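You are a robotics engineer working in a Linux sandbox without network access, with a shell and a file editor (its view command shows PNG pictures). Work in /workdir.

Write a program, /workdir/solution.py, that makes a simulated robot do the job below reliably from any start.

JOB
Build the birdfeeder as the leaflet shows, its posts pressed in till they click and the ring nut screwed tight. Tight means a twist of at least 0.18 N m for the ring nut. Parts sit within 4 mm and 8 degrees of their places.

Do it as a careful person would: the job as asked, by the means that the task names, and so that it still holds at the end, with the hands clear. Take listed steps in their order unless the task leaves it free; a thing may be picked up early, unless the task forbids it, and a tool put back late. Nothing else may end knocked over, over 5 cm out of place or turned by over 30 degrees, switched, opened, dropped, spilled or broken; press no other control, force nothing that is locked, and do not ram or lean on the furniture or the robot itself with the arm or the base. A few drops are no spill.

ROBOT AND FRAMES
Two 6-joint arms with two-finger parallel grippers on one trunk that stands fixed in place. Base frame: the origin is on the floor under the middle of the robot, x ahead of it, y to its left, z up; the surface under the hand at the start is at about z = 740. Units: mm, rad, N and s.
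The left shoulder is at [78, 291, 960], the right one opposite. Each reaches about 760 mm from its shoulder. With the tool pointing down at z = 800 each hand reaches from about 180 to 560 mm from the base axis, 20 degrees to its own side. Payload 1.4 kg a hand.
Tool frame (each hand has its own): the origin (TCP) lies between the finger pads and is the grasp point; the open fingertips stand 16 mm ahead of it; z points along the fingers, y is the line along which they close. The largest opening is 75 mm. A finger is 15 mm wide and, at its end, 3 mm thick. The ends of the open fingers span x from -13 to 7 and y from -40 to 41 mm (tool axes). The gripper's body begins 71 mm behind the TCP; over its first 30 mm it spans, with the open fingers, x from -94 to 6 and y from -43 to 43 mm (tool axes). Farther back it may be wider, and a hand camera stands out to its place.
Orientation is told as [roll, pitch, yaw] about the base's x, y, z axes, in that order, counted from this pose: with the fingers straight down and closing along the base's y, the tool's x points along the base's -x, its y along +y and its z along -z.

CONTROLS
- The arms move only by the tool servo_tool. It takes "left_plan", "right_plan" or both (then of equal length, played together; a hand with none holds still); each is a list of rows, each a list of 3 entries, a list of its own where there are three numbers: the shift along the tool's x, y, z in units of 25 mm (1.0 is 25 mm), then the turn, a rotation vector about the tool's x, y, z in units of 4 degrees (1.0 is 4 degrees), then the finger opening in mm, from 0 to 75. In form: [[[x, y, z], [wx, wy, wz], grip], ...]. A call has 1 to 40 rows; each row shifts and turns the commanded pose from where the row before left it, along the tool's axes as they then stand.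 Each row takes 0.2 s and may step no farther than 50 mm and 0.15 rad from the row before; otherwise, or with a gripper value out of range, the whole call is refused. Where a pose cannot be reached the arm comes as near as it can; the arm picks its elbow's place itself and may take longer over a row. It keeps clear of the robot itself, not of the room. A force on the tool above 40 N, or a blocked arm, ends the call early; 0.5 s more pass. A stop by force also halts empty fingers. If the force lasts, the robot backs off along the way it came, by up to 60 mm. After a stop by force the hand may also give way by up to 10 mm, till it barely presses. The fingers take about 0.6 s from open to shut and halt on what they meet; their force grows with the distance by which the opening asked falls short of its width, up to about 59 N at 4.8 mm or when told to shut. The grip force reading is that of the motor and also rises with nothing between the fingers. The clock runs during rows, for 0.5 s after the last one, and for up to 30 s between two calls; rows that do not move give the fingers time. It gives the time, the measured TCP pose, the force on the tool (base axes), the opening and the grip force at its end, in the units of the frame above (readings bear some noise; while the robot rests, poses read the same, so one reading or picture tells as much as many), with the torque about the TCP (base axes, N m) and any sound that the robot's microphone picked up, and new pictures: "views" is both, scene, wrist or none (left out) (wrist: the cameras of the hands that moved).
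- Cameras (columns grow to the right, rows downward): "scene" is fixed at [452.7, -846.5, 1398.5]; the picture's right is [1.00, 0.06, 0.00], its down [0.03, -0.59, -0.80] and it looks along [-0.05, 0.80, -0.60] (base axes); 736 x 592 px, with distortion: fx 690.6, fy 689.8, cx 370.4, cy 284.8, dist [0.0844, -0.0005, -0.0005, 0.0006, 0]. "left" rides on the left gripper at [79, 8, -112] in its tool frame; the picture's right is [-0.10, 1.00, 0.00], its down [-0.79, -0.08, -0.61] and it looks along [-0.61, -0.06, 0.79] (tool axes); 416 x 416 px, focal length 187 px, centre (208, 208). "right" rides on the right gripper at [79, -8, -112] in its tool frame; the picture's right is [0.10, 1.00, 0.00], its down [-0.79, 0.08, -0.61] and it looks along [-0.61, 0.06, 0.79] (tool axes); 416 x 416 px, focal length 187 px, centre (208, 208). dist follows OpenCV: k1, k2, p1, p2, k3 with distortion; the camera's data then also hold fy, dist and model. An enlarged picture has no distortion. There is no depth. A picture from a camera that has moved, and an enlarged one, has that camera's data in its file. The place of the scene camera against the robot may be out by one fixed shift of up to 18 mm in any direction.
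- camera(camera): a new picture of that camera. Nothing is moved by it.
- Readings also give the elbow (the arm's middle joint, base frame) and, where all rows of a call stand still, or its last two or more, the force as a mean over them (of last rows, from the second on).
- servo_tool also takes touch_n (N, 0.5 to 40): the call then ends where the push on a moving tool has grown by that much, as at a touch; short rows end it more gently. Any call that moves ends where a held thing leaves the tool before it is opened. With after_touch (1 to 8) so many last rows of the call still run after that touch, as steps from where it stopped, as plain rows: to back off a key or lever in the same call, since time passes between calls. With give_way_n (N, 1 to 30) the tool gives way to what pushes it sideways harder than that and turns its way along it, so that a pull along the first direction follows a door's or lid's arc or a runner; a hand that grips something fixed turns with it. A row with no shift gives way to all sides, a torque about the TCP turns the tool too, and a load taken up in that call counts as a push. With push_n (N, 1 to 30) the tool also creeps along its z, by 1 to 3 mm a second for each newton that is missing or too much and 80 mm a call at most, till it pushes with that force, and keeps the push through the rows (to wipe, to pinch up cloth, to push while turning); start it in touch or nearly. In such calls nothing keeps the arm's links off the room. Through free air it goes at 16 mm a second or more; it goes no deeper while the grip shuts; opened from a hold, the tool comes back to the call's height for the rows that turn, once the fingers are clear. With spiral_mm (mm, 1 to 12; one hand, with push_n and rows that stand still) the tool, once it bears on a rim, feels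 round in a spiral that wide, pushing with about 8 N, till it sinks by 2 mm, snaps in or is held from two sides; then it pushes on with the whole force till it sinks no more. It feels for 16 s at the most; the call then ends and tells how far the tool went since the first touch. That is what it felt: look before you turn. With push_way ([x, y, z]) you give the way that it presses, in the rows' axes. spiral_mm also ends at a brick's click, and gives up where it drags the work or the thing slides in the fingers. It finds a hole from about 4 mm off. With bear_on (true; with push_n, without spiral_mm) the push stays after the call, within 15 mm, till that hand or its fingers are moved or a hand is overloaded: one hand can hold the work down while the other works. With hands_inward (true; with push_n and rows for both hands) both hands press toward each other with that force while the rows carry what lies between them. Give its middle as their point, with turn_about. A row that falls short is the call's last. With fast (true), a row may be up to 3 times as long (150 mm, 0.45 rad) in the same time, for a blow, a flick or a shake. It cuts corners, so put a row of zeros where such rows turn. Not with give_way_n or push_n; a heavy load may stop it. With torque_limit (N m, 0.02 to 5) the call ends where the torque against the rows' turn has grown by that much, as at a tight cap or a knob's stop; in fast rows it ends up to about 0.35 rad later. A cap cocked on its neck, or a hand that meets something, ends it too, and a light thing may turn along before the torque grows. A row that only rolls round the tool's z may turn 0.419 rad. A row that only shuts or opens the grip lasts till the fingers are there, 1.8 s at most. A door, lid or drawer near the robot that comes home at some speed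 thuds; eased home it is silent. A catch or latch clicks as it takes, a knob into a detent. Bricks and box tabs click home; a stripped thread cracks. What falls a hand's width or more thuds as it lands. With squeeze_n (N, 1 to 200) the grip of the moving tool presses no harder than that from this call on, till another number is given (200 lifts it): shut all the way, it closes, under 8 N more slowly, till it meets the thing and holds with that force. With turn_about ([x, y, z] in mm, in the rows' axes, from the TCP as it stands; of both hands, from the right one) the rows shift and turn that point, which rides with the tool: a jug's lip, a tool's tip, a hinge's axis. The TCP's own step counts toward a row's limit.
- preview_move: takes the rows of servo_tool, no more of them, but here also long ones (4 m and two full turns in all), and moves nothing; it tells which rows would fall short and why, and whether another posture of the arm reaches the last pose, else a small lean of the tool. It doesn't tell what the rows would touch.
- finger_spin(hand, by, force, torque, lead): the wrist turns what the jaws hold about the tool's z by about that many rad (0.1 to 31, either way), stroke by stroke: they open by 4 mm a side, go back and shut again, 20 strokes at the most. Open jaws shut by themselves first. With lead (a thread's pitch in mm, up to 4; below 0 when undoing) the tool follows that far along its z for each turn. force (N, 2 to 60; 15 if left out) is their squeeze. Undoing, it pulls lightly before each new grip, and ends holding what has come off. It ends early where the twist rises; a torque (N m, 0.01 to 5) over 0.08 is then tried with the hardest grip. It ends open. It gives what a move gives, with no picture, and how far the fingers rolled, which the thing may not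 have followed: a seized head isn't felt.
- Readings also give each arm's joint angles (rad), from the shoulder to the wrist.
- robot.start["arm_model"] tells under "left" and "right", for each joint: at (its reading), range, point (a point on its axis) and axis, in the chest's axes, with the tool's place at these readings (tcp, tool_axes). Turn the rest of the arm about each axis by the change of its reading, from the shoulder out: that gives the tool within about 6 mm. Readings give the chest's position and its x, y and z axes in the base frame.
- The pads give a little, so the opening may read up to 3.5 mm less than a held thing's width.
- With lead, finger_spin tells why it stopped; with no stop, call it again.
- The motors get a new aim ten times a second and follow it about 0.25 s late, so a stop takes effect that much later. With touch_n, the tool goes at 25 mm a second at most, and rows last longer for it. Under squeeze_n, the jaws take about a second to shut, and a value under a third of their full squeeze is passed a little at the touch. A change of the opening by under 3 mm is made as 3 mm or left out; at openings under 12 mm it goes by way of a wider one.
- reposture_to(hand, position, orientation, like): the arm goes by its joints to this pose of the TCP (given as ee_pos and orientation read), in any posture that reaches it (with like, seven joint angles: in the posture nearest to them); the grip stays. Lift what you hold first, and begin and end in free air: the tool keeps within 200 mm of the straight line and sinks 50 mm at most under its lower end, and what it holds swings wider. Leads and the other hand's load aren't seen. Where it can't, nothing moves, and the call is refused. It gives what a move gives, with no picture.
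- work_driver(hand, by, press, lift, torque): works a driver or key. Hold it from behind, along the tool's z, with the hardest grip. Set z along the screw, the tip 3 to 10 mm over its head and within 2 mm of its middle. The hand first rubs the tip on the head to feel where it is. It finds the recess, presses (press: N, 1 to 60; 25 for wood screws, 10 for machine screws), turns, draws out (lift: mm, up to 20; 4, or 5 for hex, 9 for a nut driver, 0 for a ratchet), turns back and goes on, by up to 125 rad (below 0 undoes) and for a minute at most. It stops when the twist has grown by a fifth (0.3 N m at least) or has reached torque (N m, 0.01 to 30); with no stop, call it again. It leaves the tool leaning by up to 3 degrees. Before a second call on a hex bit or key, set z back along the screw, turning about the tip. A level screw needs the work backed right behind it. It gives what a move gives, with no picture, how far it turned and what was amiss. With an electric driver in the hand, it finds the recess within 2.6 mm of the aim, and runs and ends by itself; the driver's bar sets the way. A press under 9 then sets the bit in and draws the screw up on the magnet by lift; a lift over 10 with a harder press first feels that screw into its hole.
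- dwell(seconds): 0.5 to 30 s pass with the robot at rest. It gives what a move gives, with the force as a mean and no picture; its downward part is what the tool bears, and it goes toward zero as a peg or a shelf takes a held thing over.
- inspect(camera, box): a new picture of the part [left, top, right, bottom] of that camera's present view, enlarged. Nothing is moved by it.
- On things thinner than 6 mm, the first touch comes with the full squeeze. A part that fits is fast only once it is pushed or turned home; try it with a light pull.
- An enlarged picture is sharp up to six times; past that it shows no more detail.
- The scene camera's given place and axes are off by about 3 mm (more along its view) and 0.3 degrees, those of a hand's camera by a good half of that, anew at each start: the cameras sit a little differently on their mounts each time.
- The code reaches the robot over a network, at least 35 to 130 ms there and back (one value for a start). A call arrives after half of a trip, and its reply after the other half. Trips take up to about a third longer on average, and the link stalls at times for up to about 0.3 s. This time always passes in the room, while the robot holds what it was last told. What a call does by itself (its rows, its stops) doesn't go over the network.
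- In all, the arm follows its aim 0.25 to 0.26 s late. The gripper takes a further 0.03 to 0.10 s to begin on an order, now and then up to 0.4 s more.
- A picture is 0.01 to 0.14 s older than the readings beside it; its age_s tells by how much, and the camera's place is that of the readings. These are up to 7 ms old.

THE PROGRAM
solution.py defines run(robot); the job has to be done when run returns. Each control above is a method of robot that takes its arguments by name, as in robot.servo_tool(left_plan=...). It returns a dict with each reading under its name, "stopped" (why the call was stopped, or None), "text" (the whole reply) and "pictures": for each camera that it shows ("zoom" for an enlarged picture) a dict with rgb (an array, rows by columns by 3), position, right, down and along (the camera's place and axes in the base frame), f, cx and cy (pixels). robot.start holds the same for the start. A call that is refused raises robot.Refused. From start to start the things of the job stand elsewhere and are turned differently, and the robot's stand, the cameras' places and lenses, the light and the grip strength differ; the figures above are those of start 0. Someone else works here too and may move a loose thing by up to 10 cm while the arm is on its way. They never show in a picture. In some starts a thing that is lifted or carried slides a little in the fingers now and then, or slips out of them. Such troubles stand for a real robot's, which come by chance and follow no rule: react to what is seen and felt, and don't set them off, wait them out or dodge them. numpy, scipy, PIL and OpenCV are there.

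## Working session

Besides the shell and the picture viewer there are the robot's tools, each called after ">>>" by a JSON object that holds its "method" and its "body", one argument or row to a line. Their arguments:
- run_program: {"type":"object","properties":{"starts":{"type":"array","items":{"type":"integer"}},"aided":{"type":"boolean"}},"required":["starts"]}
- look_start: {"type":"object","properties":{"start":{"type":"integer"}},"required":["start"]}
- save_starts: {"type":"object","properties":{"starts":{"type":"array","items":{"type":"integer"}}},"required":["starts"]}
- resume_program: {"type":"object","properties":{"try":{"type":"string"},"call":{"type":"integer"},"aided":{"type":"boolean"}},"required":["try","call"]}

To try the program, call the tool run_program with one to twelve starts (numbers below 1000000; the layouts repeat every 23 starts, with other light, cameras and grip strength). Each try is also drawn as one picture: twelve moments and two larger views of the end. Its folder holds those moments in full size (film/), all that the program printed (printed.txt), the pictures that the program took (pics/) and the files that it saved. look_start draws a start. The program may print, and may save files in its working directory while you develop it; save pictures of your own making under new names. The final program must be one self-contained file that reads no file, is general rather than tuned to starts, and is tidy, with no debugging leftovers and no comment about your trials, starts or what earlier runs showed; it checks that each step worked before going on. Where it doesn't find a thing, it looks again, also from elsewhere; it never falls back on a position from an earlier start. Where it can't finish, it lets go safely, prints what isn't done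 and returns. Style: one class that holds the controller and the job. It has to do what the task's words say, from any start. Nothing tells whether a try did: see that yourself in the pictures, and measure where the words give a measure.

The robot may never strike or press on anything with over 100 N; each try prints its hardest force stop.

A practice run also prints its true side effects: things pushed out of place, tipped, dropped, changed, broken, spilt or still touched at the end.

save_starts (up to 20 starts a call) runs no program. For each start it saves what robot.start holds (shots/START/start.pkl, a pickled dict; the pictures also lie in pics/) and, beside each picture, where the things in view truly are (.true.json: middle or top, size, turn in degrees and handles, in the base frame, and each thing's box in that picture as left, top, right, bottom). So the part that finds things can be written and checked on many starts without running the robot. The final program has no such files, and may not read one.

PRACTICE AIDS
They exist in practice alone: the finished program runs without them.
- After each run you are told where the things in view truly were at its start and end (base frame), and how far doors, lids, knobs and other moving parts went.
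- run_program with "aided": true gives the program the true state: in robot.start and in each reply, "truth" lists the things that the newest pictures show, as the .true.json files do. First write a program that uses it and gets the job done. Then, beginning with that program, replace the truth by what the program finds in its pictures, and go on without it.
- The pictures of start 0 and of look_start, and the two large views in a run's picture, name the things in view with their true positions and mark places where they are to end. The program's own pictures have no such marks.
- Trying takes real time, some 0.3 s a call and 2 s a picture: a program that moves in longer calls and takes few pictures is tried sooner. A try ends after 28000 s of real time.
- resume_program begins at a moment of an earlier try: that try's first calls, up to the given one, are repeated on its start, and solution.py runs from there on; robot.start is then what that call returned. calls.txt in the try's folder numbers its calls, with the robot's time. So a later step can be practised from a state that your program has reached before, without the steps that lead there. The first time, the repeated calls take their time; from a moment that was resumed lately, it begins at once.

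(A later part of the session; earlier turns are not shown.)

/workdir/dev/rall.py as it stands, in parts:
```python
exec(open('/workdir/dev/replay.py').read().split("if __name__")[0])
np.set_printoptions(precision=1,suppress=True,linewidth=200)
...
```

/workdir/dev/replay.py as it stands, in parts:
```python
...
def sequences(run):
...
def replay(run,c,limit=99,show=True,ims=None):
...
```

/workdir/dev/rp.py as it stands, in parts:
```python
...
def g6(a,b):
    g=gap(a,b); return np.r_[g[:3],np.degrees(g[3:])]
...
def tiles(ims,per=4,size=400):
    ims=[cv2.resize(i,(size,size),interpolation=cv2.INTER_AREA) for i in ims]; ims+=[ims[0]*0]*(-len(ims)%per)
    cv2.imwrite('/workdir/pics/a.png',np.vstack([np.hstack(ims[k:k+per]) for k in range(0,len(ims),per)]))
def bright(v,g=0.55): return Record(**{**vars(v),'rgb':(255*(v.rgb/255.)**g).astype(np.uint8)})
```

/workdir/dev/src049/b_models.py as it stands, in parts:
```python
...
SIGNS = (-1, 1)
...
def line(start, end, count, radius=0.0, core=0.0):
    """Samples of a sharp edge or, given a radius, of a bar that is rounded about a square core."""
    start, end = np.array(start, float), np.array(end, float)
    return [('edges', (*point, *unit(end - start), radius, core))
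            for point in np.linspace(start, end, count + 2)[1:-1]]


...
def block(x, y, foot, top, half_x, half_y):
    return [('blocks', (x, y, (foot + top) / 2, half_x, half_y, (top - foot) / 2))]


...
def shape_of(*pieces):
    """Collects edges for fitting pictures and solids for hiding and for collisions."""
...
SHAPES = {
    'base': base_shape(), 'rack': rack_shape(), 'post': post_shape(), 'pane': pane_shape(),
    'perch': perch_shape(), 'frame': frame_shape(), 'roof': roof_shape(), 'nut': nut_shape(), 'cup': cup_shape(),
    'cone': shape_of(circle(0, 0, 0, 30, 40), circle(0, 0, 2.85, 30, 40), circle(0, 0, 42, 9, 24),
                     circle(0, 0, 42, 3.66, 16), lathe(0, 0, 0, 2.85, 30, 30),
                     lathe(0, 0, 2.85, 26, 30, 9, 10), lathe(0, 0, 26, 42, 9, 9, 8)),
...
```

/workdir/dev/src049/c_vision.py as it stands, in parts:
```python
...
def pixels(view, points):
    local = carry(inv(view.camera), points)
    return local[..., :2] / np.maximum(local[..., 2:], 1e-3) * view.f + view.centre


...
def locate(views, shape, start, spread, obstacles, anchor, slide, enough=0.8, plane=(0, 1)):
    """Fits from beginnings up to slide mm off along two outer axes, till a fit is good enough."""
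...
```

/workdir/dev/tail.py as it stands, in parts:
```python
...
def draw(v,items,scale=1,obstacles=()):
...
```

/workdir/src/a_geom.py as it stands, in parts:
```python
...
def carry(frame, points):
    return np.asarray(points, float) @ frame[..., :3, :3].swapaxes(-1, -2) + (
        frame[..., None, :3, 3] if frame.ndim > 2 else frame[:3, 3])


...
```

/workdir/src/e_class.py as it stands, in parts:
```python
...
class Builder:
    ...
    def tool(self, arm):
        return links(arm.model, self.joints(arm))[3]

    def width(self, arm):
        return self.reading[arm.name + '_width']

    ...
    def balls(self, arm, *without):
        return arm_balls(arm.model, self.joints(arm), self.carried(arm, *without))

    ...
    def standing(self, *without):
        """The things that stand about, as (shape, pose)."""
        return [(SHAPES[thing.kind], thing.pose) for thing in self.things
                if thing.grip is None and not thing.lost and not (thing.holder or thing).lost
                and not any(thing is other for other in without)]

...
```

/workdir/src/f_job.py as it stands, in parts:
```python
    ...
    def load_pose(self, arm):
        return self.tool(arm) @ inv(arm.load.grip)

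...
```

```bash
cd /workdir && cat dev/replay.py; timeout 500 python3 dev/replay.py 049 3:nut 2>&1 | cut -c1-200 | tail -4
```

```text
"""replay recorded measure_load calls with the present code: python3 dev/replay.py RUNPREFIX start:kind[:call[:limit]] ..."""
exec(open('/workdir/dev/rp.py').read())
import re
def pk(run,n,pat):
    f=sorted(glob.glob('/workdir/runs/%s/v/%04d_%s.pkl'%(run,n,pat)),key=len); return [pickle.load(open(x,'rb')) for x in f]
def vec(t): return np.array(re.search(r'\[(.*?)\]',t)[1].split(),float)
def sequences(run):
    L=open('/workdir/runs/%s/log.txt'%run).read().split('\n'); out=[]; cur=None; kind=None; held=None
    for l in L:
        m=re.match(r'\[(\d+) \S+ \S+\] +(.*)',l)
        if not m: continue
        n,t=int(m[1]),m[2]
        if t.startswith('install ') and 'RAISED' not in t: kind=t.split()[1]; cur=None
        if t.startswith('held '): held=vec(t)
        if t.strip()=='line_up' and cur is None: cur=dict(kind=kind,ms=[],fits=[],state=None,watch=None,held=held); out.append(cur)
        if cur is None: continue
        if t.startswith('fit fit_feeder') and not cur['ms'] and cur['watch'] is None: cur['fits'].append(n)
        if t.startswith('eye '): cur['watch']=n
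        if t.startswith('measure_load') and 'RAISED' not in t: cur['ms'].append(dict(n=n,out=''))
        if t.startswith('seen '): cur['ms'][-1].update(end=n,old=vec(t))
        if t.startswith('glide<enter'): cur['ms'][-1]['out']='try '+str(vec(t).round(1))
        if t.strip()=='lower' and cur['ms']: cur['ms'][-1]['out']+=' IN'
        if t.startswith('lower RAISED'): cur['ms'][-1]['out']+=' STUCK'
        if t.startswith('CHECKPOINT') and cur['state'] is None: cur['state']=n
    return [c for c in out if c['ms'] and c['state'] and c['watch']]
def replay(run,c,limit=99,show=True,ims=None):
    b=at(run,c['state']); p=b.task; arm=p.arm; rows=[]
    if arm.load is None: return rows
    p.gauged=False; p.usual=[0.95,0.95]; p.thing.grip=inv(shift(*c['held'][:3])@inv(p.grip))
    w=pk(run,c['watch'],'fit_feeder_*')[-1]; p.eye=inv(w['pose'])@w['camera']
    if c['kind']!='roof': b.move(b.base,pk(run,c['fits'][0],'fit_feeder_*')[-1]['pose'])
    for m in c['ms'][:limit]:
        if 'end' not in m: continue
        if m['end']==m['n']+1: p.eye=None
        goto(b,m['n']); b.DBG=None; t=time.time()
        try: b.measure_load(p); err=''
        except RuntimeError as e: err=str(e)
        d=b.DBG; off=b.offset(p); a=p.grip[:3,3]; dg=g6(inv(p.grip)@shift(*a),inv(p.thing.grip)@shift(*a)); info=''
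        if d:
            o,best,base,placing,own,side=d; near,far=best.DBG
            info='q %.2f/%d %.2f/%d|%.2f/%d %.2f/%d chi %.0f>%.0f #%d'%(base.quality,base.count,near.quality,near.count,placing.quality,placing.count,far.quality,far.count,o[0].discord,best.discord,[x is best for x in o].index(True))
            if ims is not None:
                T=b.tool(arm); sh=SHAPES[c['kind']]; W=b.whole(b.base)[0]
                ims+=[draw(bright(own,.7),[(sh,T@near.pose),(W,base.pose)],2),draw(bright(side,.7),[(sh,T@far.pose),(W,base.pose)],2)]
        rows.append(dict(off=off,old=m['old'],err=err,dg=dg,out=m['out'],n=m['n'],info=info,run=run,kind=c['kind']))
        if show: print(run[-7:],c['kind'],m['n'],'new',off.round(1),'old',m['old'].round(1),'G',dg.round(1),err or info,m['out'],flush=True)
    return rows
if __name__=='__main__':
    np.set_printoptions(precision=1,suppress=True,linewidth=200,formatter={'float':lambda x:'%.1f'%x}); ims=[]
    for a in sys.argv[2:]:
        s,kind,*rest=a.split(':'); run=sys.argv[1]+'_start'+s
        for c in sequences(run):
            if kind in(c['kind'],'all') and (not rest or not rest[0] or c['ms'][0]['n']<=int(rest[0])<=c['ms'][-1]['n']+2): replay(run,c,int(rest[1]) if len(rest)>1 else 99,ims=ims if kind!='all' else None)
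    if ims: tiles(ims[-12:])
_start3 nut 1027 new [0.5 3.3 27.5] old [0.7 3.9 22.2] G [-0.0 -0.3 -0.3 1.0 -0.5 -0.8] q 0.82/46 0.65/53|0.77/93 0.63/40 chi 19>10 #8 
_start3 nut 1030 new [0.6 -0.8 22.5] old [1.2 -0.2 14.6] G [1.6 -0.4 -3.0 0.3 1.0 -0.5] q 0.92/44 0.70/58|0.76/90 0.54/30 chi 30>2 #7 
_start3 nut 1033 new [-1.7 -2.3 16.8] old [0.3 -0.6 7.7] G [1.6 -0.3 -2.8 1.5 1.3 -0.3] q 0.70/31 0.71/59|0.75/89 0.00/0 chi 79>0 #4 try [0.7 -1.4 -1.4] IN
```

View /workdir/pics/a.png

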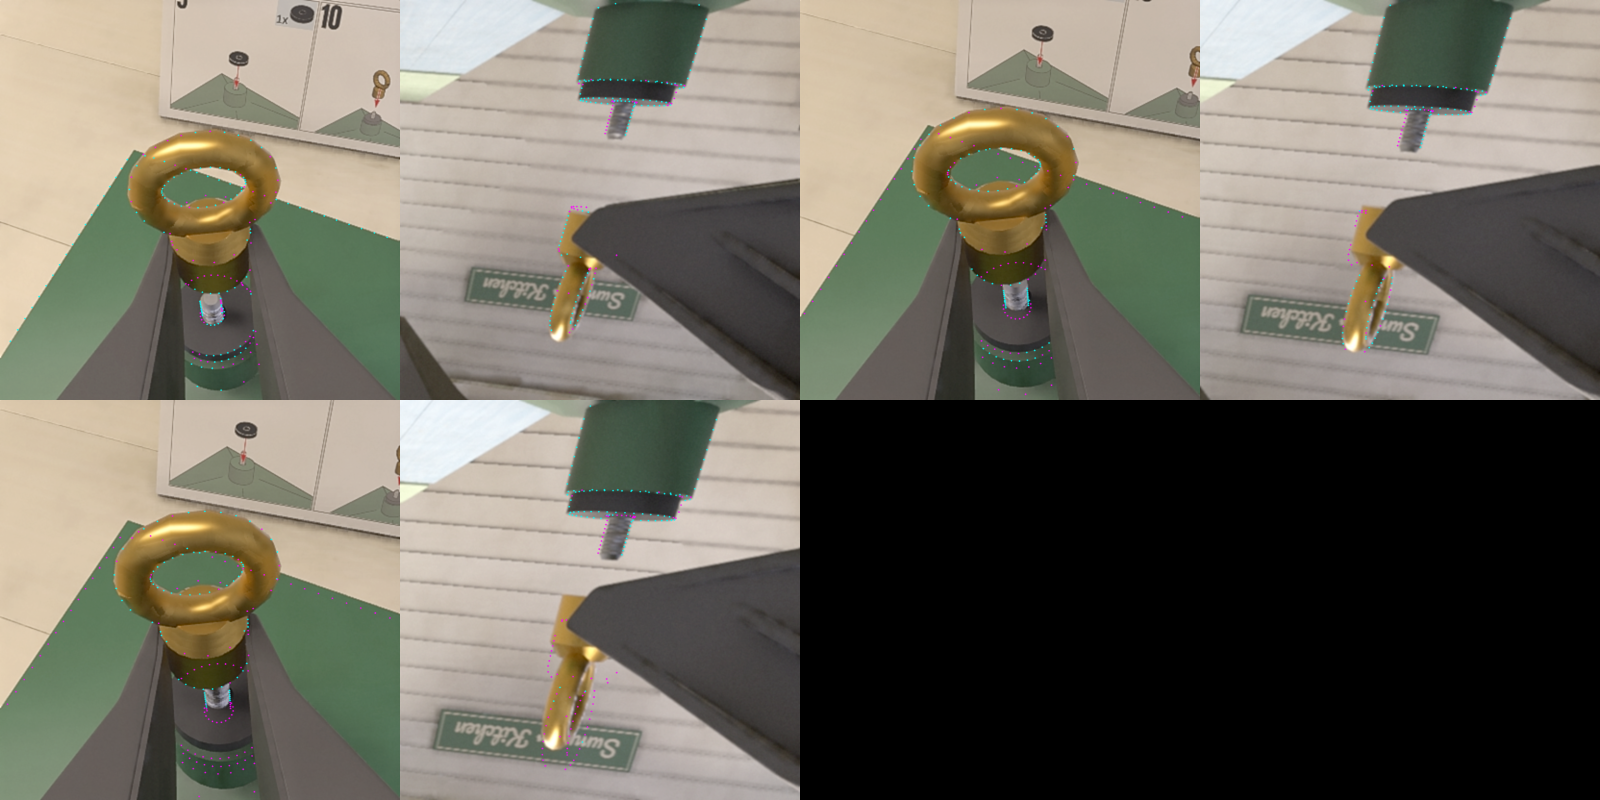

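```bash
cd /workdir && sed -n 150,247p src/b_models.py; cat > /tmp/w3.py <<'E'
exec(open('/workdir/dev/replay.py').read().split("if __name__")[0])
ims=[]
for s,lim in ((3,1),(11,2)):
    run='049_start%d'%s; c=[c for c in sequences(run) if c['kind']=='nut'][0]
    _r=at
    keep=[]
    def at(*a): keep.append(_r(*a)); return keep[-1]
    replay(run,c,lim); at=_r; b=keep[0]
    o,best,base,placing,own,side=b.DBG; near,far=best.DBG; T=b.tool(b.task.arm)
    for v,f in ((own,near),(side,far)):
        im=draw(bright(v,.7),[(SHAPES['nut'],T@f.pose)],4); c0=pixels(v,carry(T@f.pose,[(0,0,14)]))[0]*4
        h=int(36*v.f/norm((T@f.pose-v.camera)[:3,3])*4); ims.append(cv2.getRectSubPix(im,(2*h,2*h),tuple(map(float,c0))))
tiles(ims,2,700)
E
python3 /tmp/w3.py
```

```text
def frame_shape(outer=59, inner=30.1, top=12):
    middle, half = (outer + inner) / 2, (outer - inner) / 2
    return shape_of(risers(0, 0, 0, top, outer, outer, 3),
                    *(square(0, 0, z, outer, 24) + square(0, 0, z, inner, 12) for z in (0.3, top)),
                    *(block(k * middle, 0, 0, top, half, outer) + block(0, k * middle, 0, top, outer, half)
                      for k in SIGNS),
                    *(circle(45 * i, 45 * j, top, 5.5, 14) for i, j in CORNERS))


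def roof_shape(half=85, brim=6, eaves=11, knob=14.9, neck=46.2, top=66.3):
    steps = [(z, half + (knob - half) * (z - eaves) / (neck - eaves)) for z in (eaves, 22, 34)]
    return shape_of(square(0, 0, brim, half, 30), square(0, 0, eaves, half, 30),
                    *(block(0, 0, brim, z, a, a) for z, a in steps), lathe(0, 0, eaves, neck, half, knob),
                    block(0, 0, 0, brim, 29, 29), lathe(0, 0, neck, top, knob, knob, 8),
                    circle(0, 0, top, knob, 30), circle(0, 0, top, 3.5, 16), circle(0, 0, neck, knob, 12))


def cup_shape(foot=16.6, rim=19.6, top=25.6):
    return shape_of(circle(0, 0, top, rim, 40), circle(0, 0, top + 1, rim - 1.6, 16), circle(0, 0, 0, foot, 30),
                    lathe(0, 0, 0, top, foot, rim, 10), lathe(0, 0, top, top + 1, rim, rim - 1.6))


def barrel_pieces(radius=8.87, length=14.3):
    return [lathe(0, 0, 0, length, radius, radius, 9), lathe(0, 0, length, length + 3, radius, radius - 3, 1),
            circle(0, 0, 0, radius, 28), circle(0, 0, length, radius, 12), circle(0, 0, 0, 3.9, 10)]


def nut_shape(eye=EYE, ring=11.63, wire=3.2):
    pieces = barrel_pieces()
    for a in np.arange(32) * pi / 16:
        x, z = ring * cos(a), eye + ring * sin(a)
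        pieces += [[('edges', (x, 0, z, -sin(a), 0, cos(a), wire, 0))]]
    for a in np.arange(12) * pi / 6:
        z = eye + ring * sin(a)
        pieces += [block(ring * cos(a), 0, z - 2, z + 2, 2, wire - 0.5)]
    return shape_of(*pieces)


def rack_shape(near=-233, far=26, half=135, top=18):
    corners = [(near, -half), (far, -half), (far, half), (near, half)]
    return shape_of(block((near + far) / 2, 0, 0, top, (far - near) / 2, half),
                    *(circle(x, y, top, 3.3, 6) for x in (-211, -161) for y in (-105, -35, 35, 105)),
                    *(line((*corners[k - 1], z), (*corners[k], z), 30) for k in range(4) for z in (0.5, top)))


def fingers_shape(opening):
    pieces = [block(-44, 0, -86, -62, 50, 46)]
    for k in SIGNS:
        tip, heel, root, crest, knee, top = ((x, k * (opening / 2 + y), z) for x, y, z in (
            (5.7, 0.2, 14.6), (-7.3, 0.2, 14.6), (-44.4, 2, -28.1),
            (5.7, 2.9, 13.6), (5.6, 7.6, -12.1), (5.6, 23.7, -50.1)))
        pieces += [line(tip, heel, 6), line(heel, root, 20), line(crest, knee, 14), line(knee, top, 20),
                   line(tip, (*crest[:2], tip[2]), 3)]
    return shape_of(*pieces)


SHAPES = {
    'base': base_shape(), 'rack': rack_shape(), 'post': post_shape(), 'pane': pane_shape(),
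    'perch': perch_shape(), 'frame': frame_shape(), 'roof': roof_shape(), 'nut': nut_shape(), 'cup': cup_shape(),
    'cone': shape_of(circle(0, 0, 0, 30, 40), circle(0, 0, 2.85, 30, 40), circle(0, 0, 42, 9, 24),
                     circle(0, 0, 42, 3.66, 16), lathe(0, 0, 0, 2.85, 30, 30),
                     lathe(0, 0, 2.85, 26, 30, 9, 10), lathe(0, 0, 26, 42, 9, 9, 8)),
    'washer': shape_of(circle(0, 0, 5, 13, 40), circle(0, 0, 0, 13, 40), circle(0, 0, 5, 3.54, 20),
                       lathe(0, 0, 0, 5, 13, 13, 2)),
}
BARREL = shape_of(*barrel_pieces())
CHEST = shape_of(block(0, 0, 770, 872, 168, 470), block(-60, 0, 870, 1900, 110, 90), block(0, 0, 1400, 1900, 200, 200),
                 *(lathe(60, 300 * k, 850, 1000, 75, 75) for k in SIGNS))
LEAFLET = shape_of(block(800, 0, TABLE, 880, 190, 350), block(830, 0, TABLE, 1020, 150, 350))
UNSEEN = {'base': shape_of(block(560, 0, TABLE, TABLE + ROD_TOP, 280, 280)),
          'rack': shape_of(block(550, 0, TABLE, TABLE + POST_TOP, 300, 700))}
RACK_PLACES = {'post': [shift(0, y, 4) for y in (105, 35, -35, -105)],
               'pane': [shift(x, y, 4) @ about(2, pi / 2) for x in (-109, -57) for y in (62, -62)]}
FULL_RACK = joined(SHAPES['rack'], *((SHAPES[kind], place) for kind in RACK_PLACES for place in RACK_PLACES[kind]))

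COUNTS = dict(base=1, rack=1, roof=1, frame=1, cone=1, cup=2, perch=4, washer=1, nut=1, post=4)


def yaws(span, pitch):
    return about(2, radians(np.arange(0, span, pitch)))


def attitudes(kind):
    """The ways in which a loose thing may rest on the table, each with the turns that differ."""
    if kind == 'nut':
        rests = [shift(z=z) @ about(0, lean) @ about(2, roll) @ shift(z=-18) for z, lean, roll
                 in ((8.7, pi / 2, -0.5), (8.7, pi / 2, 0), (8.7, pi / 2, 0.5), (12.4, 1.36, pi / 2))]
        return [yaws(360, 15) @ rest for rest in rests] + [yaws(180, 30)]
    if kind == 'perch':
        return [yaws(180, 10)] + [yaws(180, 10) @ shift(z=6) @ about(0, 1.49 * k) @ shift(z=-36) for k in SIGNS]
    if kind == 'post':
        return [yaws(90, 15), yaws(360, 10) @ shift(z=8.85) @ about(0, pi / 2) @ shift(z=-68)]
    if kind == 'rack':
        return [about(2, radians(np.arange(-30, 31, 6)))]
    return [yaws(90, 9) if kind in ('base', 'roof', 'frame') else yaws(1, 1)]


_start3 nut 1027 new [ 0.5  3.3 27.5] old [ 0.7  3.9 22.2] G [-0.  -0.3 -0.3  1.  -0.5 -0.8] q 0.82/46 0.65/53|0.77/93 0.63/40 chi 19>10 #8 
start11 nut 821 new [ 3.1 -0.5 23.1] old [ 3.  -0.5 23.1] G [-0.  -0.2  0.   0.5  0.1 -1.1] q 0.89/74 0.58/44|0.63/33 0.81/48 chi 20>8 #3 
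start11 nut 824 new [ 0.1 -0.8 10.2] old [ 0.1 -0.8 10.2] G [-0.2 -0.5  0.2  0.5  0.5 -0.8] q 0.96/64 0.64/51|0.62/32 0.85/51 chi 25>25 #0 
```

```bash
cd /workdir && sed -n 1,215p src/c_vision.py
```

```text
# ---------------------------------------------------------------- pictures

PICTURE = 416
INDEPENDENT_SAMPLES = 20
CLOSE, NEAR, FAR = (2.5, 2, 1.5), (6, 4, 3, 2, 2, 1.5), (12, 8, 6, 4, 3, 2, 2, 1.5)


def gradients(image):
    smooth = cv2.GaussianBlur(image.astype(np.float32), (0, 0), 0.8)
    return dict(dx=cv2.Scharr(smooth, -1, 1, 0) / 32, dy=cv2.Scharr(smooth, -1, 0, 1) / 32)


def view_of(picture, camera, balls):
    """A picture with its gradients, the camera's pose, and the hand's balls that may hide things."""
    return Record(rgb=picture['rgb'], f=picture['f'], centre=np.array([picture['cx'], picture['cy']]) - 0.5,
                  camera=camera, balls=balls[(balls[:, :3] - camera[:3, 3]) @ camera[:3, 2] > balls[:, 3] + 15],
                  **gradients(picture['rgb']))


def shadowless(view):
    """The view with gradients of hue alone."""
    return Record(**{**vars(view), **gradients(60 * np.diff(np.log(view.rgb + 12.0)))})


def pixels(view, points):
    local = carry(inv(view.camera), points)
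    return local[..., :2] / np.maximum(local[..., 2:], 1e-3) * view.f + view.centre


def at_height(view, spots, height):
    rays = np.c_[(np.atleast_2d(spots) - view.centre) / view.f, np.ones(np.size(spots) // 2)] @ view.camera[:3, :3].T
    return view.camera[:3, 3] + rays * (height - view.camera[2, 3]) / np.minimum(rays[:, 2:], -1e-3)


def outline(shape, eye):
    """Points and directions of the shape's edges and contours, as seen from eye."""
    points, along, radius, core = np.split(shape.edges, (3, 6, 7), axis=1)
    out = unit(np.cross(along, points - eye))
    out = radius * out + core * np.sign(out.round(3))
    bars = radius[:, 0] > 0
    x, y, z, r, slope, side = shape.flanks.T
    ratio = (r + slope * (eye[2] - z)) / np.maximum(np.hypot(eye[0] - x, eye[1] - y), 1e-6)
    angle = np.arctan2(eye[1] - y, eye[0] - x) + side * np.arccos(np.clip(ratio, -1, 1))
    rim = np.c_[x + r * cos(angle), y + r * sin(angle), z]
    up = unit(np.c_[slope * cos(angle), slope * sin(angle), np.ones(len(z))]) * (np.abs(ratio) < 1)[:, None]
    return np.vstack([points + out, (points - out)[bars], rim]), np.vstack([along, along[bars], up])


def hidden(shape, eye, points, grow=-0.15):
    """Which points the shape's solids hide from eye."""
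    rays = points - eye
    rays[np.abs(rays) < 1e-9] = 1e-9
    middle, half = shape.blocks[:, None, :3], shape.blocks[:, None, 3:] + grow
    a, b = (middle - half - eye) / rays, (middle + half - eye) / rays
    enter, leave = np.minimum(a, b).max(2), np.maximum(a, b).min(2)
    out = ((enter < leave) & (enter < 1) & (leave > 0)).any(0)
    for x, y, foot, top, r, slope in shape.lathes:
        a, b = (foot - grow - eye[2]) / rays[:, 2], (top + grow - eye[2]) / rays[:, 2]
        enter, leave = np.maximum(np.minimum(a, b), 0), np.minimum(np.maximum(a, b), 1)
        off, r, growth = eye[:2] - (x, y), r + grow + slope * (eye[2] - foot), slope * rays[:, 2]
        a, b = (rays[:, :2] ** 2).sum(1) - growth ** 2, rays[:, :2] @ off - r * growth
        t = np.array([enter, leave, np.clip(-b / np.where(np.abs(a) < 1e-9, 1e-9, a), enter, leave)])
        out |= (enter < leave) & (((a * t + 2 * b) * t).min(0) + off @ off < r * r)
    return out


def in_sight(view, points, obstacles):
    eye = view.camera[:3, 3]
    spots = pixels(view, points)
    seen = (spots > 3).all(1) & (spots < np.array(view.rgb.shape[1::-1]) - 4).all(1)
    seen &= (points - eye) @ view.camera[:3, 2] > 20
    rays, centres = unit(points - eye), view.balls[:, :3] - eye
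    reach = np.minimum(rays @ centres.T, norm(points - eye, axis=1)[:, None])
    seen &= ((centres ** 2).sum(1) - reach * (2 * rays @ centres.T - reach) > (view.balls[:, 3] + 0.7) ** 2).all(1)
    for shape, where in obstacles:
        back = inv(where)
        seen[seen] = ~hidden(shape, carry(back, eye), carry(back, points[seen]), 0.3)
    return seen


def samples(view, shape, where, obstacles=()):
    """The shape's visible edge points: in its own frame, in the picture, and their normals there."""
    eye = carry(inv(where), view.camera[:3, 3])
    points, along = outline(shape, eye)
    seen = ~hidden(shape, eye, points) & (norm(np.cross(along, unit(points - eye)), axis=1) > 0.2)
    seen[seen] = in_sight(view, carry(where, points[seen]), obstacles)
    points, along = points[seen], along[seen]
    spots = pixels(view, carry(where, points))
    along = unit(pixels(view, carry(where, points + 0.1 * along)) - spots)
    return points, spots, along[:, ::-1] * (-1, 1)


def edge_strength(view, spots, normals, taps=(0,)):
    """The colour gradient across edges, at several spots for each normal."""
    maps = [(spots + tap * normals[:, None, ::-1] * (1, -1)).astype(np.float32) for tap in taps]
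    dx, dy = (sum(cv2.remap(d, m, None, cv2.INTER_LINEAR) for m in maps) for d in (view.dx, view.dy))
    nx, ny = normals.T.astype(np.float32)[:, :, None, None]
    return np.maximum(norm(dx * nx + dy * ny, axis=2) - norm(dx * ny - dy * nx, axis=2), 0) / len(taps)


def nearest_edges(view, spots, normals, reach):
    """How far along its normal each spot has an edge, and a weight for it."""
    steps = np.arange(-reach - 1, reach + 1.01, 0.5)
    g = edge_strength(view, spots[:, None] + steps[:, None] * normals[:, None], normals, (-1.5, 0, 1.5))
    middle = g[:, 2:-2]
    peak = (middle >= g[:, 1:-3]) & (middle > g[:, 3:-1]) & (middle >= g[:, :-4]) & (middle >= g[:, 4:])
    score = peak * middle / (middle + 8) * np.exp(-(steps[2:-2] / reach) ** 2)
    k, rows = score.argmax(1) + 2, np.arange(len(spots))
    a, b, c = g[rows, k - 2], g[rows, k], g[rows, k + 2]
    offset = steps[k] + np.clip(0.5 * (a - c) / np.minimum(a - 2 * b + c, -1e-6), -0.5, 0.5)
    return offset, (score.max(1) > 0) * b * b / (b * b + 16)


def best_slide(view, spots, normals, reach):
    """The shift in the picture that lays the spots on edges best, and how well."""
    pick = np.linspace(0, len(spots) - 1, min(len(spots), 150)).astype(int)
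    steps = np.linspace(-reach, reach, 2 * int(min(reach / 1.5, 20)) + 1)
    grid = np.stack(np.meshgrid(steps, steps), -1).reshape(-1, 2)
    g = edge_strength(view, spots[pick, None] + grid, normals[pick])
    score = (g / (g + 6)).mean(0) * np.exp(-0.15 * (grid ** 2).sum(1) / reach ** 2)
    return grid[score.argmax()], score.max()


def fit(views, shape, start, spread, obstacles=(), search=0, anchor=None, reaches=NEAR, where=None):
    """Fits the shape's pose to the edges in the views.

    spread is how far its anchor point is expected to lie from start: mm along and degrees about
    the outer axes. The result's quality is the share of the edge points in view that were found,
    and its doubt is the covariance of a step about its pivot.
    """
    anchor = shape.middle if anchor is None else anchor
    prior = np.diag(np.r_[spread[:3], radians(spread[3:])] ** -2.0)
    where, first = start if where is None else where, carry(start, anchor)
    for reach in reaches:
        found = []
        for view in views:
            points, spots, normals = samples(view, shape, where, obstacles)
            if len(points) > 5:
                spots = spots + (best_slide(view, spots, normals, search)[0] if search else 0)
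                offset, weight = nearest_edges(view, spots, normals, reach)
                found.append((view, points, spots + offset[:, None] * normals, normals, weight))
        if not found:
            return Record(pose=start, quality=0.0, count=0, seen=0, pivot=first, doubt=inv(prior))
        for scale in (0.6 * reach + search, 0.45 * reach, 0.3 * reach, 0.3 * reach):
            pivot = carry(where, anchor)
            information, good = prior.copy(), []
            pull = -prior @ np.r_[pivot - first, turn_of(where @ inv(start))]
            for view, points, targets, normals, weight in found:
                world = carry(where, points)
                local = carry(inv(view.camera), world)
                flat = local[:, :2] / local[:, 2:]
                miss = ((targets - flat * view.f - view.centre) * normals).sum(1)
                slope = np.c_[normals, -(normals * flat).sum(1)] * view.f / local[:, 2:] @ view.camera[:3, :3].T
                slope = np.c_[slope, np.cross(world - pivot, slope)]
                trust = weight / (1 + (miss / scale) ** 2) ** 2
                trust *= min(1, INDEPENDENT_SAMPLES / (trust.sum() + 1e-9))
                information += slope.T @ (slope * trust[:, None])
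                pull += slope.T @ (trust * miss)
                good += list((np.abs(miss) < 1.2) & (weight > 0.2))
            where = nudged(where, np.linalg.solve(information, pull), pivot)
        search = 0
    return Record(pose=where, quality=np.mean(good), count=sum(good), seen=len(good), pivot=pivot,
                  doubt=inv(information))


def worth(found):
    return found.count * found.quality


def doubt_at(found, point, frame=np.eye(4)):
    """A fit's covariance for a step about a point; frame is that in which the fit was made."""
    turn = frame[:3, :3]
    change = np.block([[turn, np.cross(point - carry(frame, found.pivot), np.eye(3)) @ turn], [np.zeros((3, 3)), turn]])
    return change @ found.doubt @ change.T


def depth_doubt(view, point, spread):
    ray = np.r_[unit(point - view.camera[:3, 3]) * spread, 0, 0, 0]
    return np.outer(ray, ray)


def locate(views, shape, start, spread, obstacles, anchor, slide, enough=0.8, plane=(0, 1)):
    """Fits from beginnings up to slide mm off along two outer axes, till a fit is good enough."""
    scale = views[0].f / norm(views[0].camera[:3, 3] - carry(start, anchor))
    best = fit(views, shape, start, spread, obstacles, slide * scale, anchor, FAR)
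    count = int(np.clip((slide * scale / 9) ** 2, 4, 36))
    for k in range(count):
        if best.quality > enough:
            break
        step = np.r_[0, 0, 0, radians(spread[3:]) * sin(k * np.array([1.7, 2.9, 4.1]))]
        step[list(plane)] = np.array([cos(2.4 * k), sin(2.4 * k)]) * slide * np.sqrt(k / count)
        found = fit(views, shape, start, spread, obstacles, np.clip(slide * scale / count ** 0.5, 6, 24), anchor, FAR,
                    nudged(start, step, carry(start, anchor)))
        best = max(best, found, key=worth)
    return best


CALIBRATION_SPREAD = np.r_[[12] * 3, [0.7] * 2, 0.8, 1, 1, [2.5] * 3, 0.1, 0.15, 0.5, [0.4] * 3, radians([0.2] * 3)]


def level(where):
    return shift(*where[:2, 3], TABLE) @ about(2, yaw_of(where))


def calibration(side, mount, sightings, datum=None):
    """The arm model and camera mount that explain the sightings, and each sighting's miss in mm.

    A sighting holds the joint readings, the pose of a landmark on the table as the camera saw it
    there, the landmark's number, and how many mm it may be out. datum is the first landmark's pose, if known.
    """
    reads, seen, marks, spreads = (np.array(column) for column in zip(*sightings))
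    marks = np.unique(marks, return_inverse=True)[1]
    as_read = links(arm_model(side), reads)[3]
    first = (as_read @ mount @ seen)[np.unique(marks, return_index=True)[1]]
```

View /workdir/pics/a.png

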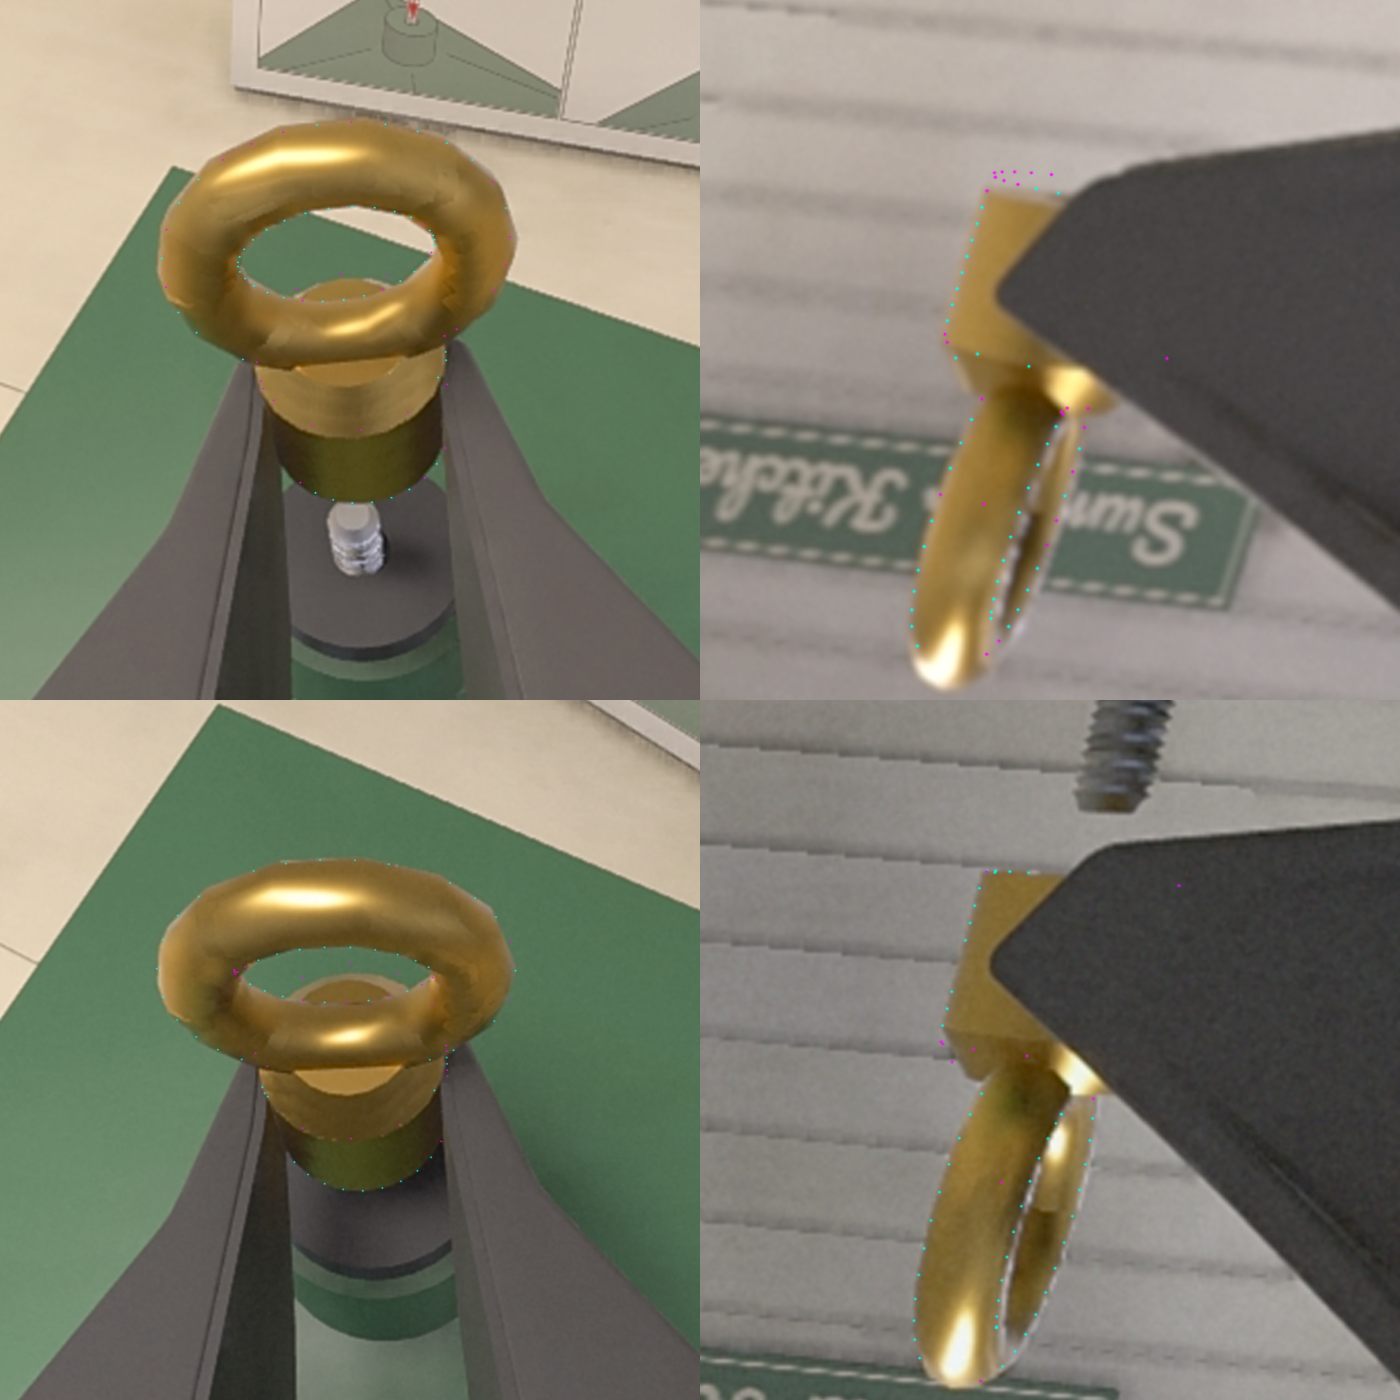

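```bash
cd /workdir && sed -n 1,75p src/b_models.py; sed -n 160,180p src/a_geom.py
cat > /tmp/w4.py <<'E'
exec(open('/workdir/dev/replay.py').read().split("if __name__")[0])
def fingers2(opening):
    pieces=[]
    for k in SIGNS:
        tip, heel, root, crest, knee, top, inner = ((x, k * (opening / 2 + y), z) for x, y, z in (
            (5.7, 0.2, 14.6), (-7.3, 0.2, 14.6), (-44.4, 2, -28.1),
            (5.7, 2.9, 13.6), (5.6, 7.6, -12.1), (5.6, 23.7, -50.1),(5.7,0.2,-30)))
        pieces += [line(tip, heel, 8), line(heel, root, 30), line(crest, knee, 14), line(knee, top, 20), line(tip,inner,24)]
        pieces += [block(-0.8-0.435*(13-z)+0.3, k*(opening/2+1.6), z-4, z, 5.5+0.435*(13-z), 0.6) for z in range(13,-30,-4)]
    return shape_of(*pieces)
ims=[]
for a in sys.argv[1:]:
    s,kind,lim=a.split(':'); run='049_start'+s; c=[c for c in sequences(run) if c['kind']==kind][0]
    _r=at; keep=[]
    def at(*a): keep.append(_r(*a)); return keep[-1]
    replay(run,c,int(lim)); at=_r; b=keep[0]
    o,best,base,placing,own,side=b.DBG; arm=b.task.arm; T=b.tool(arm); v=Record(**{**vars(side),'balls':side.balls[:0]})
    sh=fingers2(b.width(arm)); obs=b.standing()+[(SHAPES[kind],b.load_pose(arm))]
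    f=locate([v],sh,T,(4,4,4,1,1,1),obs,np.zeros(3),6,0.7); print('   hand',round(f.quality,2),f.count,g6(T,f.pose).round(1),'base moved',(best.base-base.pose)[:3,3].round(1))
    im=draw(bright(v,.55),[(sh,f.pose)],4,obs); c0=pixels(v,carry(T,[(-5,0,-5)]))[0]*4
    h=int(42*v.f/norm((T-v.camera)[:3,3])*4); ims.append(cv2.getRectSubPix(cv2.dilate(im,np.ones((2,2),np.uint8)),(2*h,2*h),tuple(map(float,c0))))
tiles(ims,3,520)
E
python3 /tmp/w4.py 3:nut:1 11:nut:2 7:nut:1 5:washer:1 0:washer:2 1:nut:2 2:perch:1 4:cup:1 8:cone:1
```

```text
# ---------------------------------------------------------------- shapes

SIGNS = (-1, 1)
CORNERS = list(product(SIGNS, SIGNS))


def line(start, end, count, radius=0.0, core=0.0):
    """Samples of a sharp edge or, given a radius, of a bar that is rounded about a square core."""
    start, end = np.array(start, float), np.array(end, float)
    return [('edges', (*point, *unit(end - start), radius, core))
            for point in np.linspace(start, end, count + 2)[1:-1]]


def circle(x, y, z, r, count):
    return [('edges', (x + r * cos(a), y + r * sin(a), z, -sin(a), cos(a), 0, 0, 0))
            for a in np.arange(count) * 2 * pi / count]


def square(x, y, z, half, count):
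    return sum((line((x - half, y + k * half, z), (x + half, y + k * half, z), count)
                + line((x + k * half, y - half, z), (x + k * half, y + half, z), count)
                for k in SIGNS), [])


def risers(x, y, foot, top, half_x, half_y, count):
    return sum((line((x + i * half_x, y + j * half_y, foot), (x + i * half_x, y + j * half_y, top), count)
                for i, j in CORNERS), [])


def block(x, y, foot, top, half_x, half_y):
    return [('blocks', (x, y, (foot + top) / 2, half_x, half_y, (top - foot) / 2))]


def lathe(x, y, foot, top, foot_r, top_r, count=0):
    """A solid of revolution, with so many samples on each side of its outline."""
    slope = (top_r - foot_r) / (top - foot)
    return [('lathes', (x, y, foot, top, foot_r, slope))] + [
        ('flanks', (x, y, z, foot_r + slope * (z - foot), slope, k))
        for z in np.linspace(foot, top, count + 2)[1:-1] for k in SIGNS]


def shape_of(*pieces):
    """Collects edges for fitting pictures and solids for hiding and for collisions."""
    rows = sum(pieces, [])
    shape = Record(**{name: np.array([row for kind, row in rows if kind == name], float).reshape(-1, width)
                      for name, width in (('edges', 8), ('flanks', 6), ('blocks', 6), ('lathes', 6))})
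    bounds = [(b[:3], b[3:]) for b in shape.blocks]
    for x, y, foot, top, r, slope in shape.lathes:
        r = max(r, r + slope * (top - foot))
        bounds.append((np.array([x, y, (foot + top) / 2]), np.array([r, r, (top - foot) / 2])))
    shape.low = np.min([middle - half for middle, half in bounds], 0)
    shape.high = np.max([middle + half for middle, half in bounds], 0)
    shape.middle = (shape.low + shape.high) / 2
    return shape


def joined(shape, *others):
    """One shape made of this one and of others, given as (shape, pose), that stand square on it."""
    pieces = []
    for part, where in ((shape, np.eye(4)),) + others:
        turn = where[:3, :3]
        pieces += [('edges', (*carry(where, e[:3]), *turn @ e[3:6], *e[6:])) for e in part.edges]
        pieces += [('flanks', (*carry(where, f[:3]), *f[3:])) for f in part.flanks]
        pieces += [('blocks', (*carry(where, b[:3]), *np.abs(turn) @ b[3:])) for b in part.blocks]
        pieces += [('lathes', (*carry(where, c[:3]), c[3] + where[2, 3], *c[4:])) for c in part.lathes]
    return shape_of(pieces)


def hulls(shape):
    """Corner points of each of the shape's solids."""
    angles = np.arange(12) * pi / 6
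    return [b[:3] + b[3:] * list(product(SIGNS, repeat=3)) for b in shape.blocks] + [
        np.vstack([np.c_[x + radius * cos(angles), y + radius * sin(angles), np.full(12, z)]
                   for z, radius in ((foot, r), (top, r + slope * (top - foot)))])
        for x, y, foot, top, r, slope in shape.lathes]
def leeway(joints):
    return np.minimum(joints - LOW, HIGH - joints).min(-1)


def balls_along(start, end, radius, pitch):
    """Rows of x, y, z and radius."""
    count = int(np.ceil(norm(np.subtract(end, start)) / pitch)) + 1
    return np.c_[np.linspace(start, end, count), np.full(count, radius)]


FINGER = np.vstack([
    balls_along((back + r, r, z), (7 - r, r, z), r, max(5, 1.5 * r))
    for z, back, r in ((14.5, -7, 1.5), (10, -11, 2), (4, -16, 2.7), (-3, -22, 3.4), (-11, -29, 4.3),
                       (-20, -37, 6), (-31, -48, 8.5), (-44, -66, 11), (-55, -94, 12))])
PALM = np.vstack([balls_along((-85, y, -74), (-5, y, -74), 14, 16) for y in (-34, -17, 0, 17, 34)]
                 + [balls_along((-44, 0, -105), (-44, 0, -165), 33, 20),
                    balls_along((-80, 0, -100), (-80, 0, -100), 20, 20),
                    balls_along((-10, 0, -122), (70, 0, -122), 11, 10)])
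ARM = (balls_along((0, 0, 170), (0, 0, 264), 55, 50),
       np.vstack([balls_along((0, 0, 0), (60, 0, 60), 58, 45), balls_along((100, 0, 60), (245, 0, 60), 46, 36)]),
       np.vstack([balls_along((45, 0, -74), (75, 0, -74), 48, 30), balls_along((0, 0, 0), (30, 0, -35), 44, 30)]))
_start3 nut 1027 new [ 0.5  3.3 27.5] old [ 0.7  3.9 22.2] G [-0.  -0.3 -0.3  1.  -0.5 -0.8] q 0.82/46 0.65/53|0.77/93 0.63/40 chi 19>10 #8 
   hand 0.72 92 [ 0.6  0.   0.3  1.3 -0.4  0.2] base moved [0.1 0.  0.2]
start11 nut 821 new [ 3.1 -0.5 23.1] old [ 3.  -0.5 23.1] G [-0.  -0.2  0.   0.5  0.1 -1.1] q 0.89/74 0.58/44|0.63/33 0.81/48 chi 20>8 #3 
start11 nut 824 new [ 0.1 -0.8 10.2] old [ 0.1 -0.8 10.2] G [-0.2 -0.5  0.2  0.5  0.5 -0.8] q 0.96/64 0.64/51|0.62/32 0.85/51 chi 25>25 #0 
   hand 0.46 52 [ 0.1  0.1 -0.3 -0.  -0.  -0.2] base moved [ 0.2  0.1 -0.1]
_start7 nut 879 new [-4.7  2.4 25.3] old [-5.4  3.2 19.3] G [-0.1  0.1  0.7 -1.6  1.1  0.6] q 0.88/49 0.67/54|0.79/41 0.71/59 chi 23>7 #7 
   hand 0.74 88 [-0.3 -0.2  0.8  0.5 -0.4  0.4] base moved [-0.  -0.1 -0.3]
_start5 washer 754 new [-4.5 -0.7 40. ] old [-13.4  -8.5  25.8] G [-0.4  0.3 -1.7 -0.1 -0.1  0. ] q 0.86/64 0.88/59|0.77/64 0.77/27 chi 130>5 #5 
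   hand 0.59 43 [-1.6  1.7  1.  -0.1  0.2  0.2] base moved [ 1.5 -1.6 -2.2]
_start0 washer 800 new [ 4.3  6.7 29.9] old [ 7.8 11.6 24.4] G [-2.2 -0.4  2.3 -0.  -0.4  0.1] q 0.88/65 0.88/58|0.67/47 0.69/38 chi 32>10 #10 
_start0 washer 803 new [-6.9 -7.7 33.8] old [-3.9 -3.  27. ] G [ 0.5 -0.1 -2.7 -0.1 -0.2  0.1] q 1.00/59 0.94/62|0.65/47 0.78/28 chi 317>8 #4 
   hand 0.58 40 [-2.2  2.7  2.   0.   0.2  0.2] base moved [ 1.6 -1.2 -1.8]
_start1 nut 791 new [ 0.5 -3.7 23.4] old [-0.  -3.2 23.4] G [ 1.   1.1 -0.9  4.  -0.2 -0.6] q 0.63/32 0.62/50|0.89/48 0.70/60 chi 7>7 #0 
_start1 nut 794 new [ 1.6  0.8 16.7] old [-0.8  1.3 16. ] G [ 2.1  1.1 -3.   3.6  0.8 -0.1] q 0.95/42 0.62/49|0.78/42 0.52/45 chi 45>12 #7 
   hand 0.67 95 [-1.2  1.8  0.7  0.  -0.1  0.3] base moved [-0.3  0.4  1.2]
_start2 perch 542 new [-3.  10.9 30.7] old [-3.  10.9 30.7] G [-2.7 -0.3 -4.7 -0.  -0.2  0.1] q 0.88/147 0.77/65|0.97/78 0.86/74 chi 1>1 #0 
   hand 0.69 64 [-0.2  0.4  0.1  0.2  0.2  0.1] base moved [0.1 0.1 0.2]
_start4 cup 548 new [-5.8 -0.4 34.1] old [-5.8 -0.4 34.1] G [-0.8 -0.   2.3 -0.2  0.2 -0.7] q 0.92/284 0.91/59|0.88/137 0.89/50 chi 10>8 #3 
   hand 0.73 66 [-0.2 -0.4  0.1  0.   0.3  0.8] base moved [ 0.2  0.2 -0.1]
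_start8 cone 155 new [ -4.   -3.7 232.1] old [ -4.   -3.7 232.1] G [ 0.3 -0.2 -1.9  0.  -0.5  0. ] q 0.98/262 1.00/63|0.81/52 0.98/92 chi 1>1 #0 
   hand 0.6 64 [ 0.2  0.2  0.  -0.4 -0.3  0.6] base moved [ 0. -0.  0.]
```

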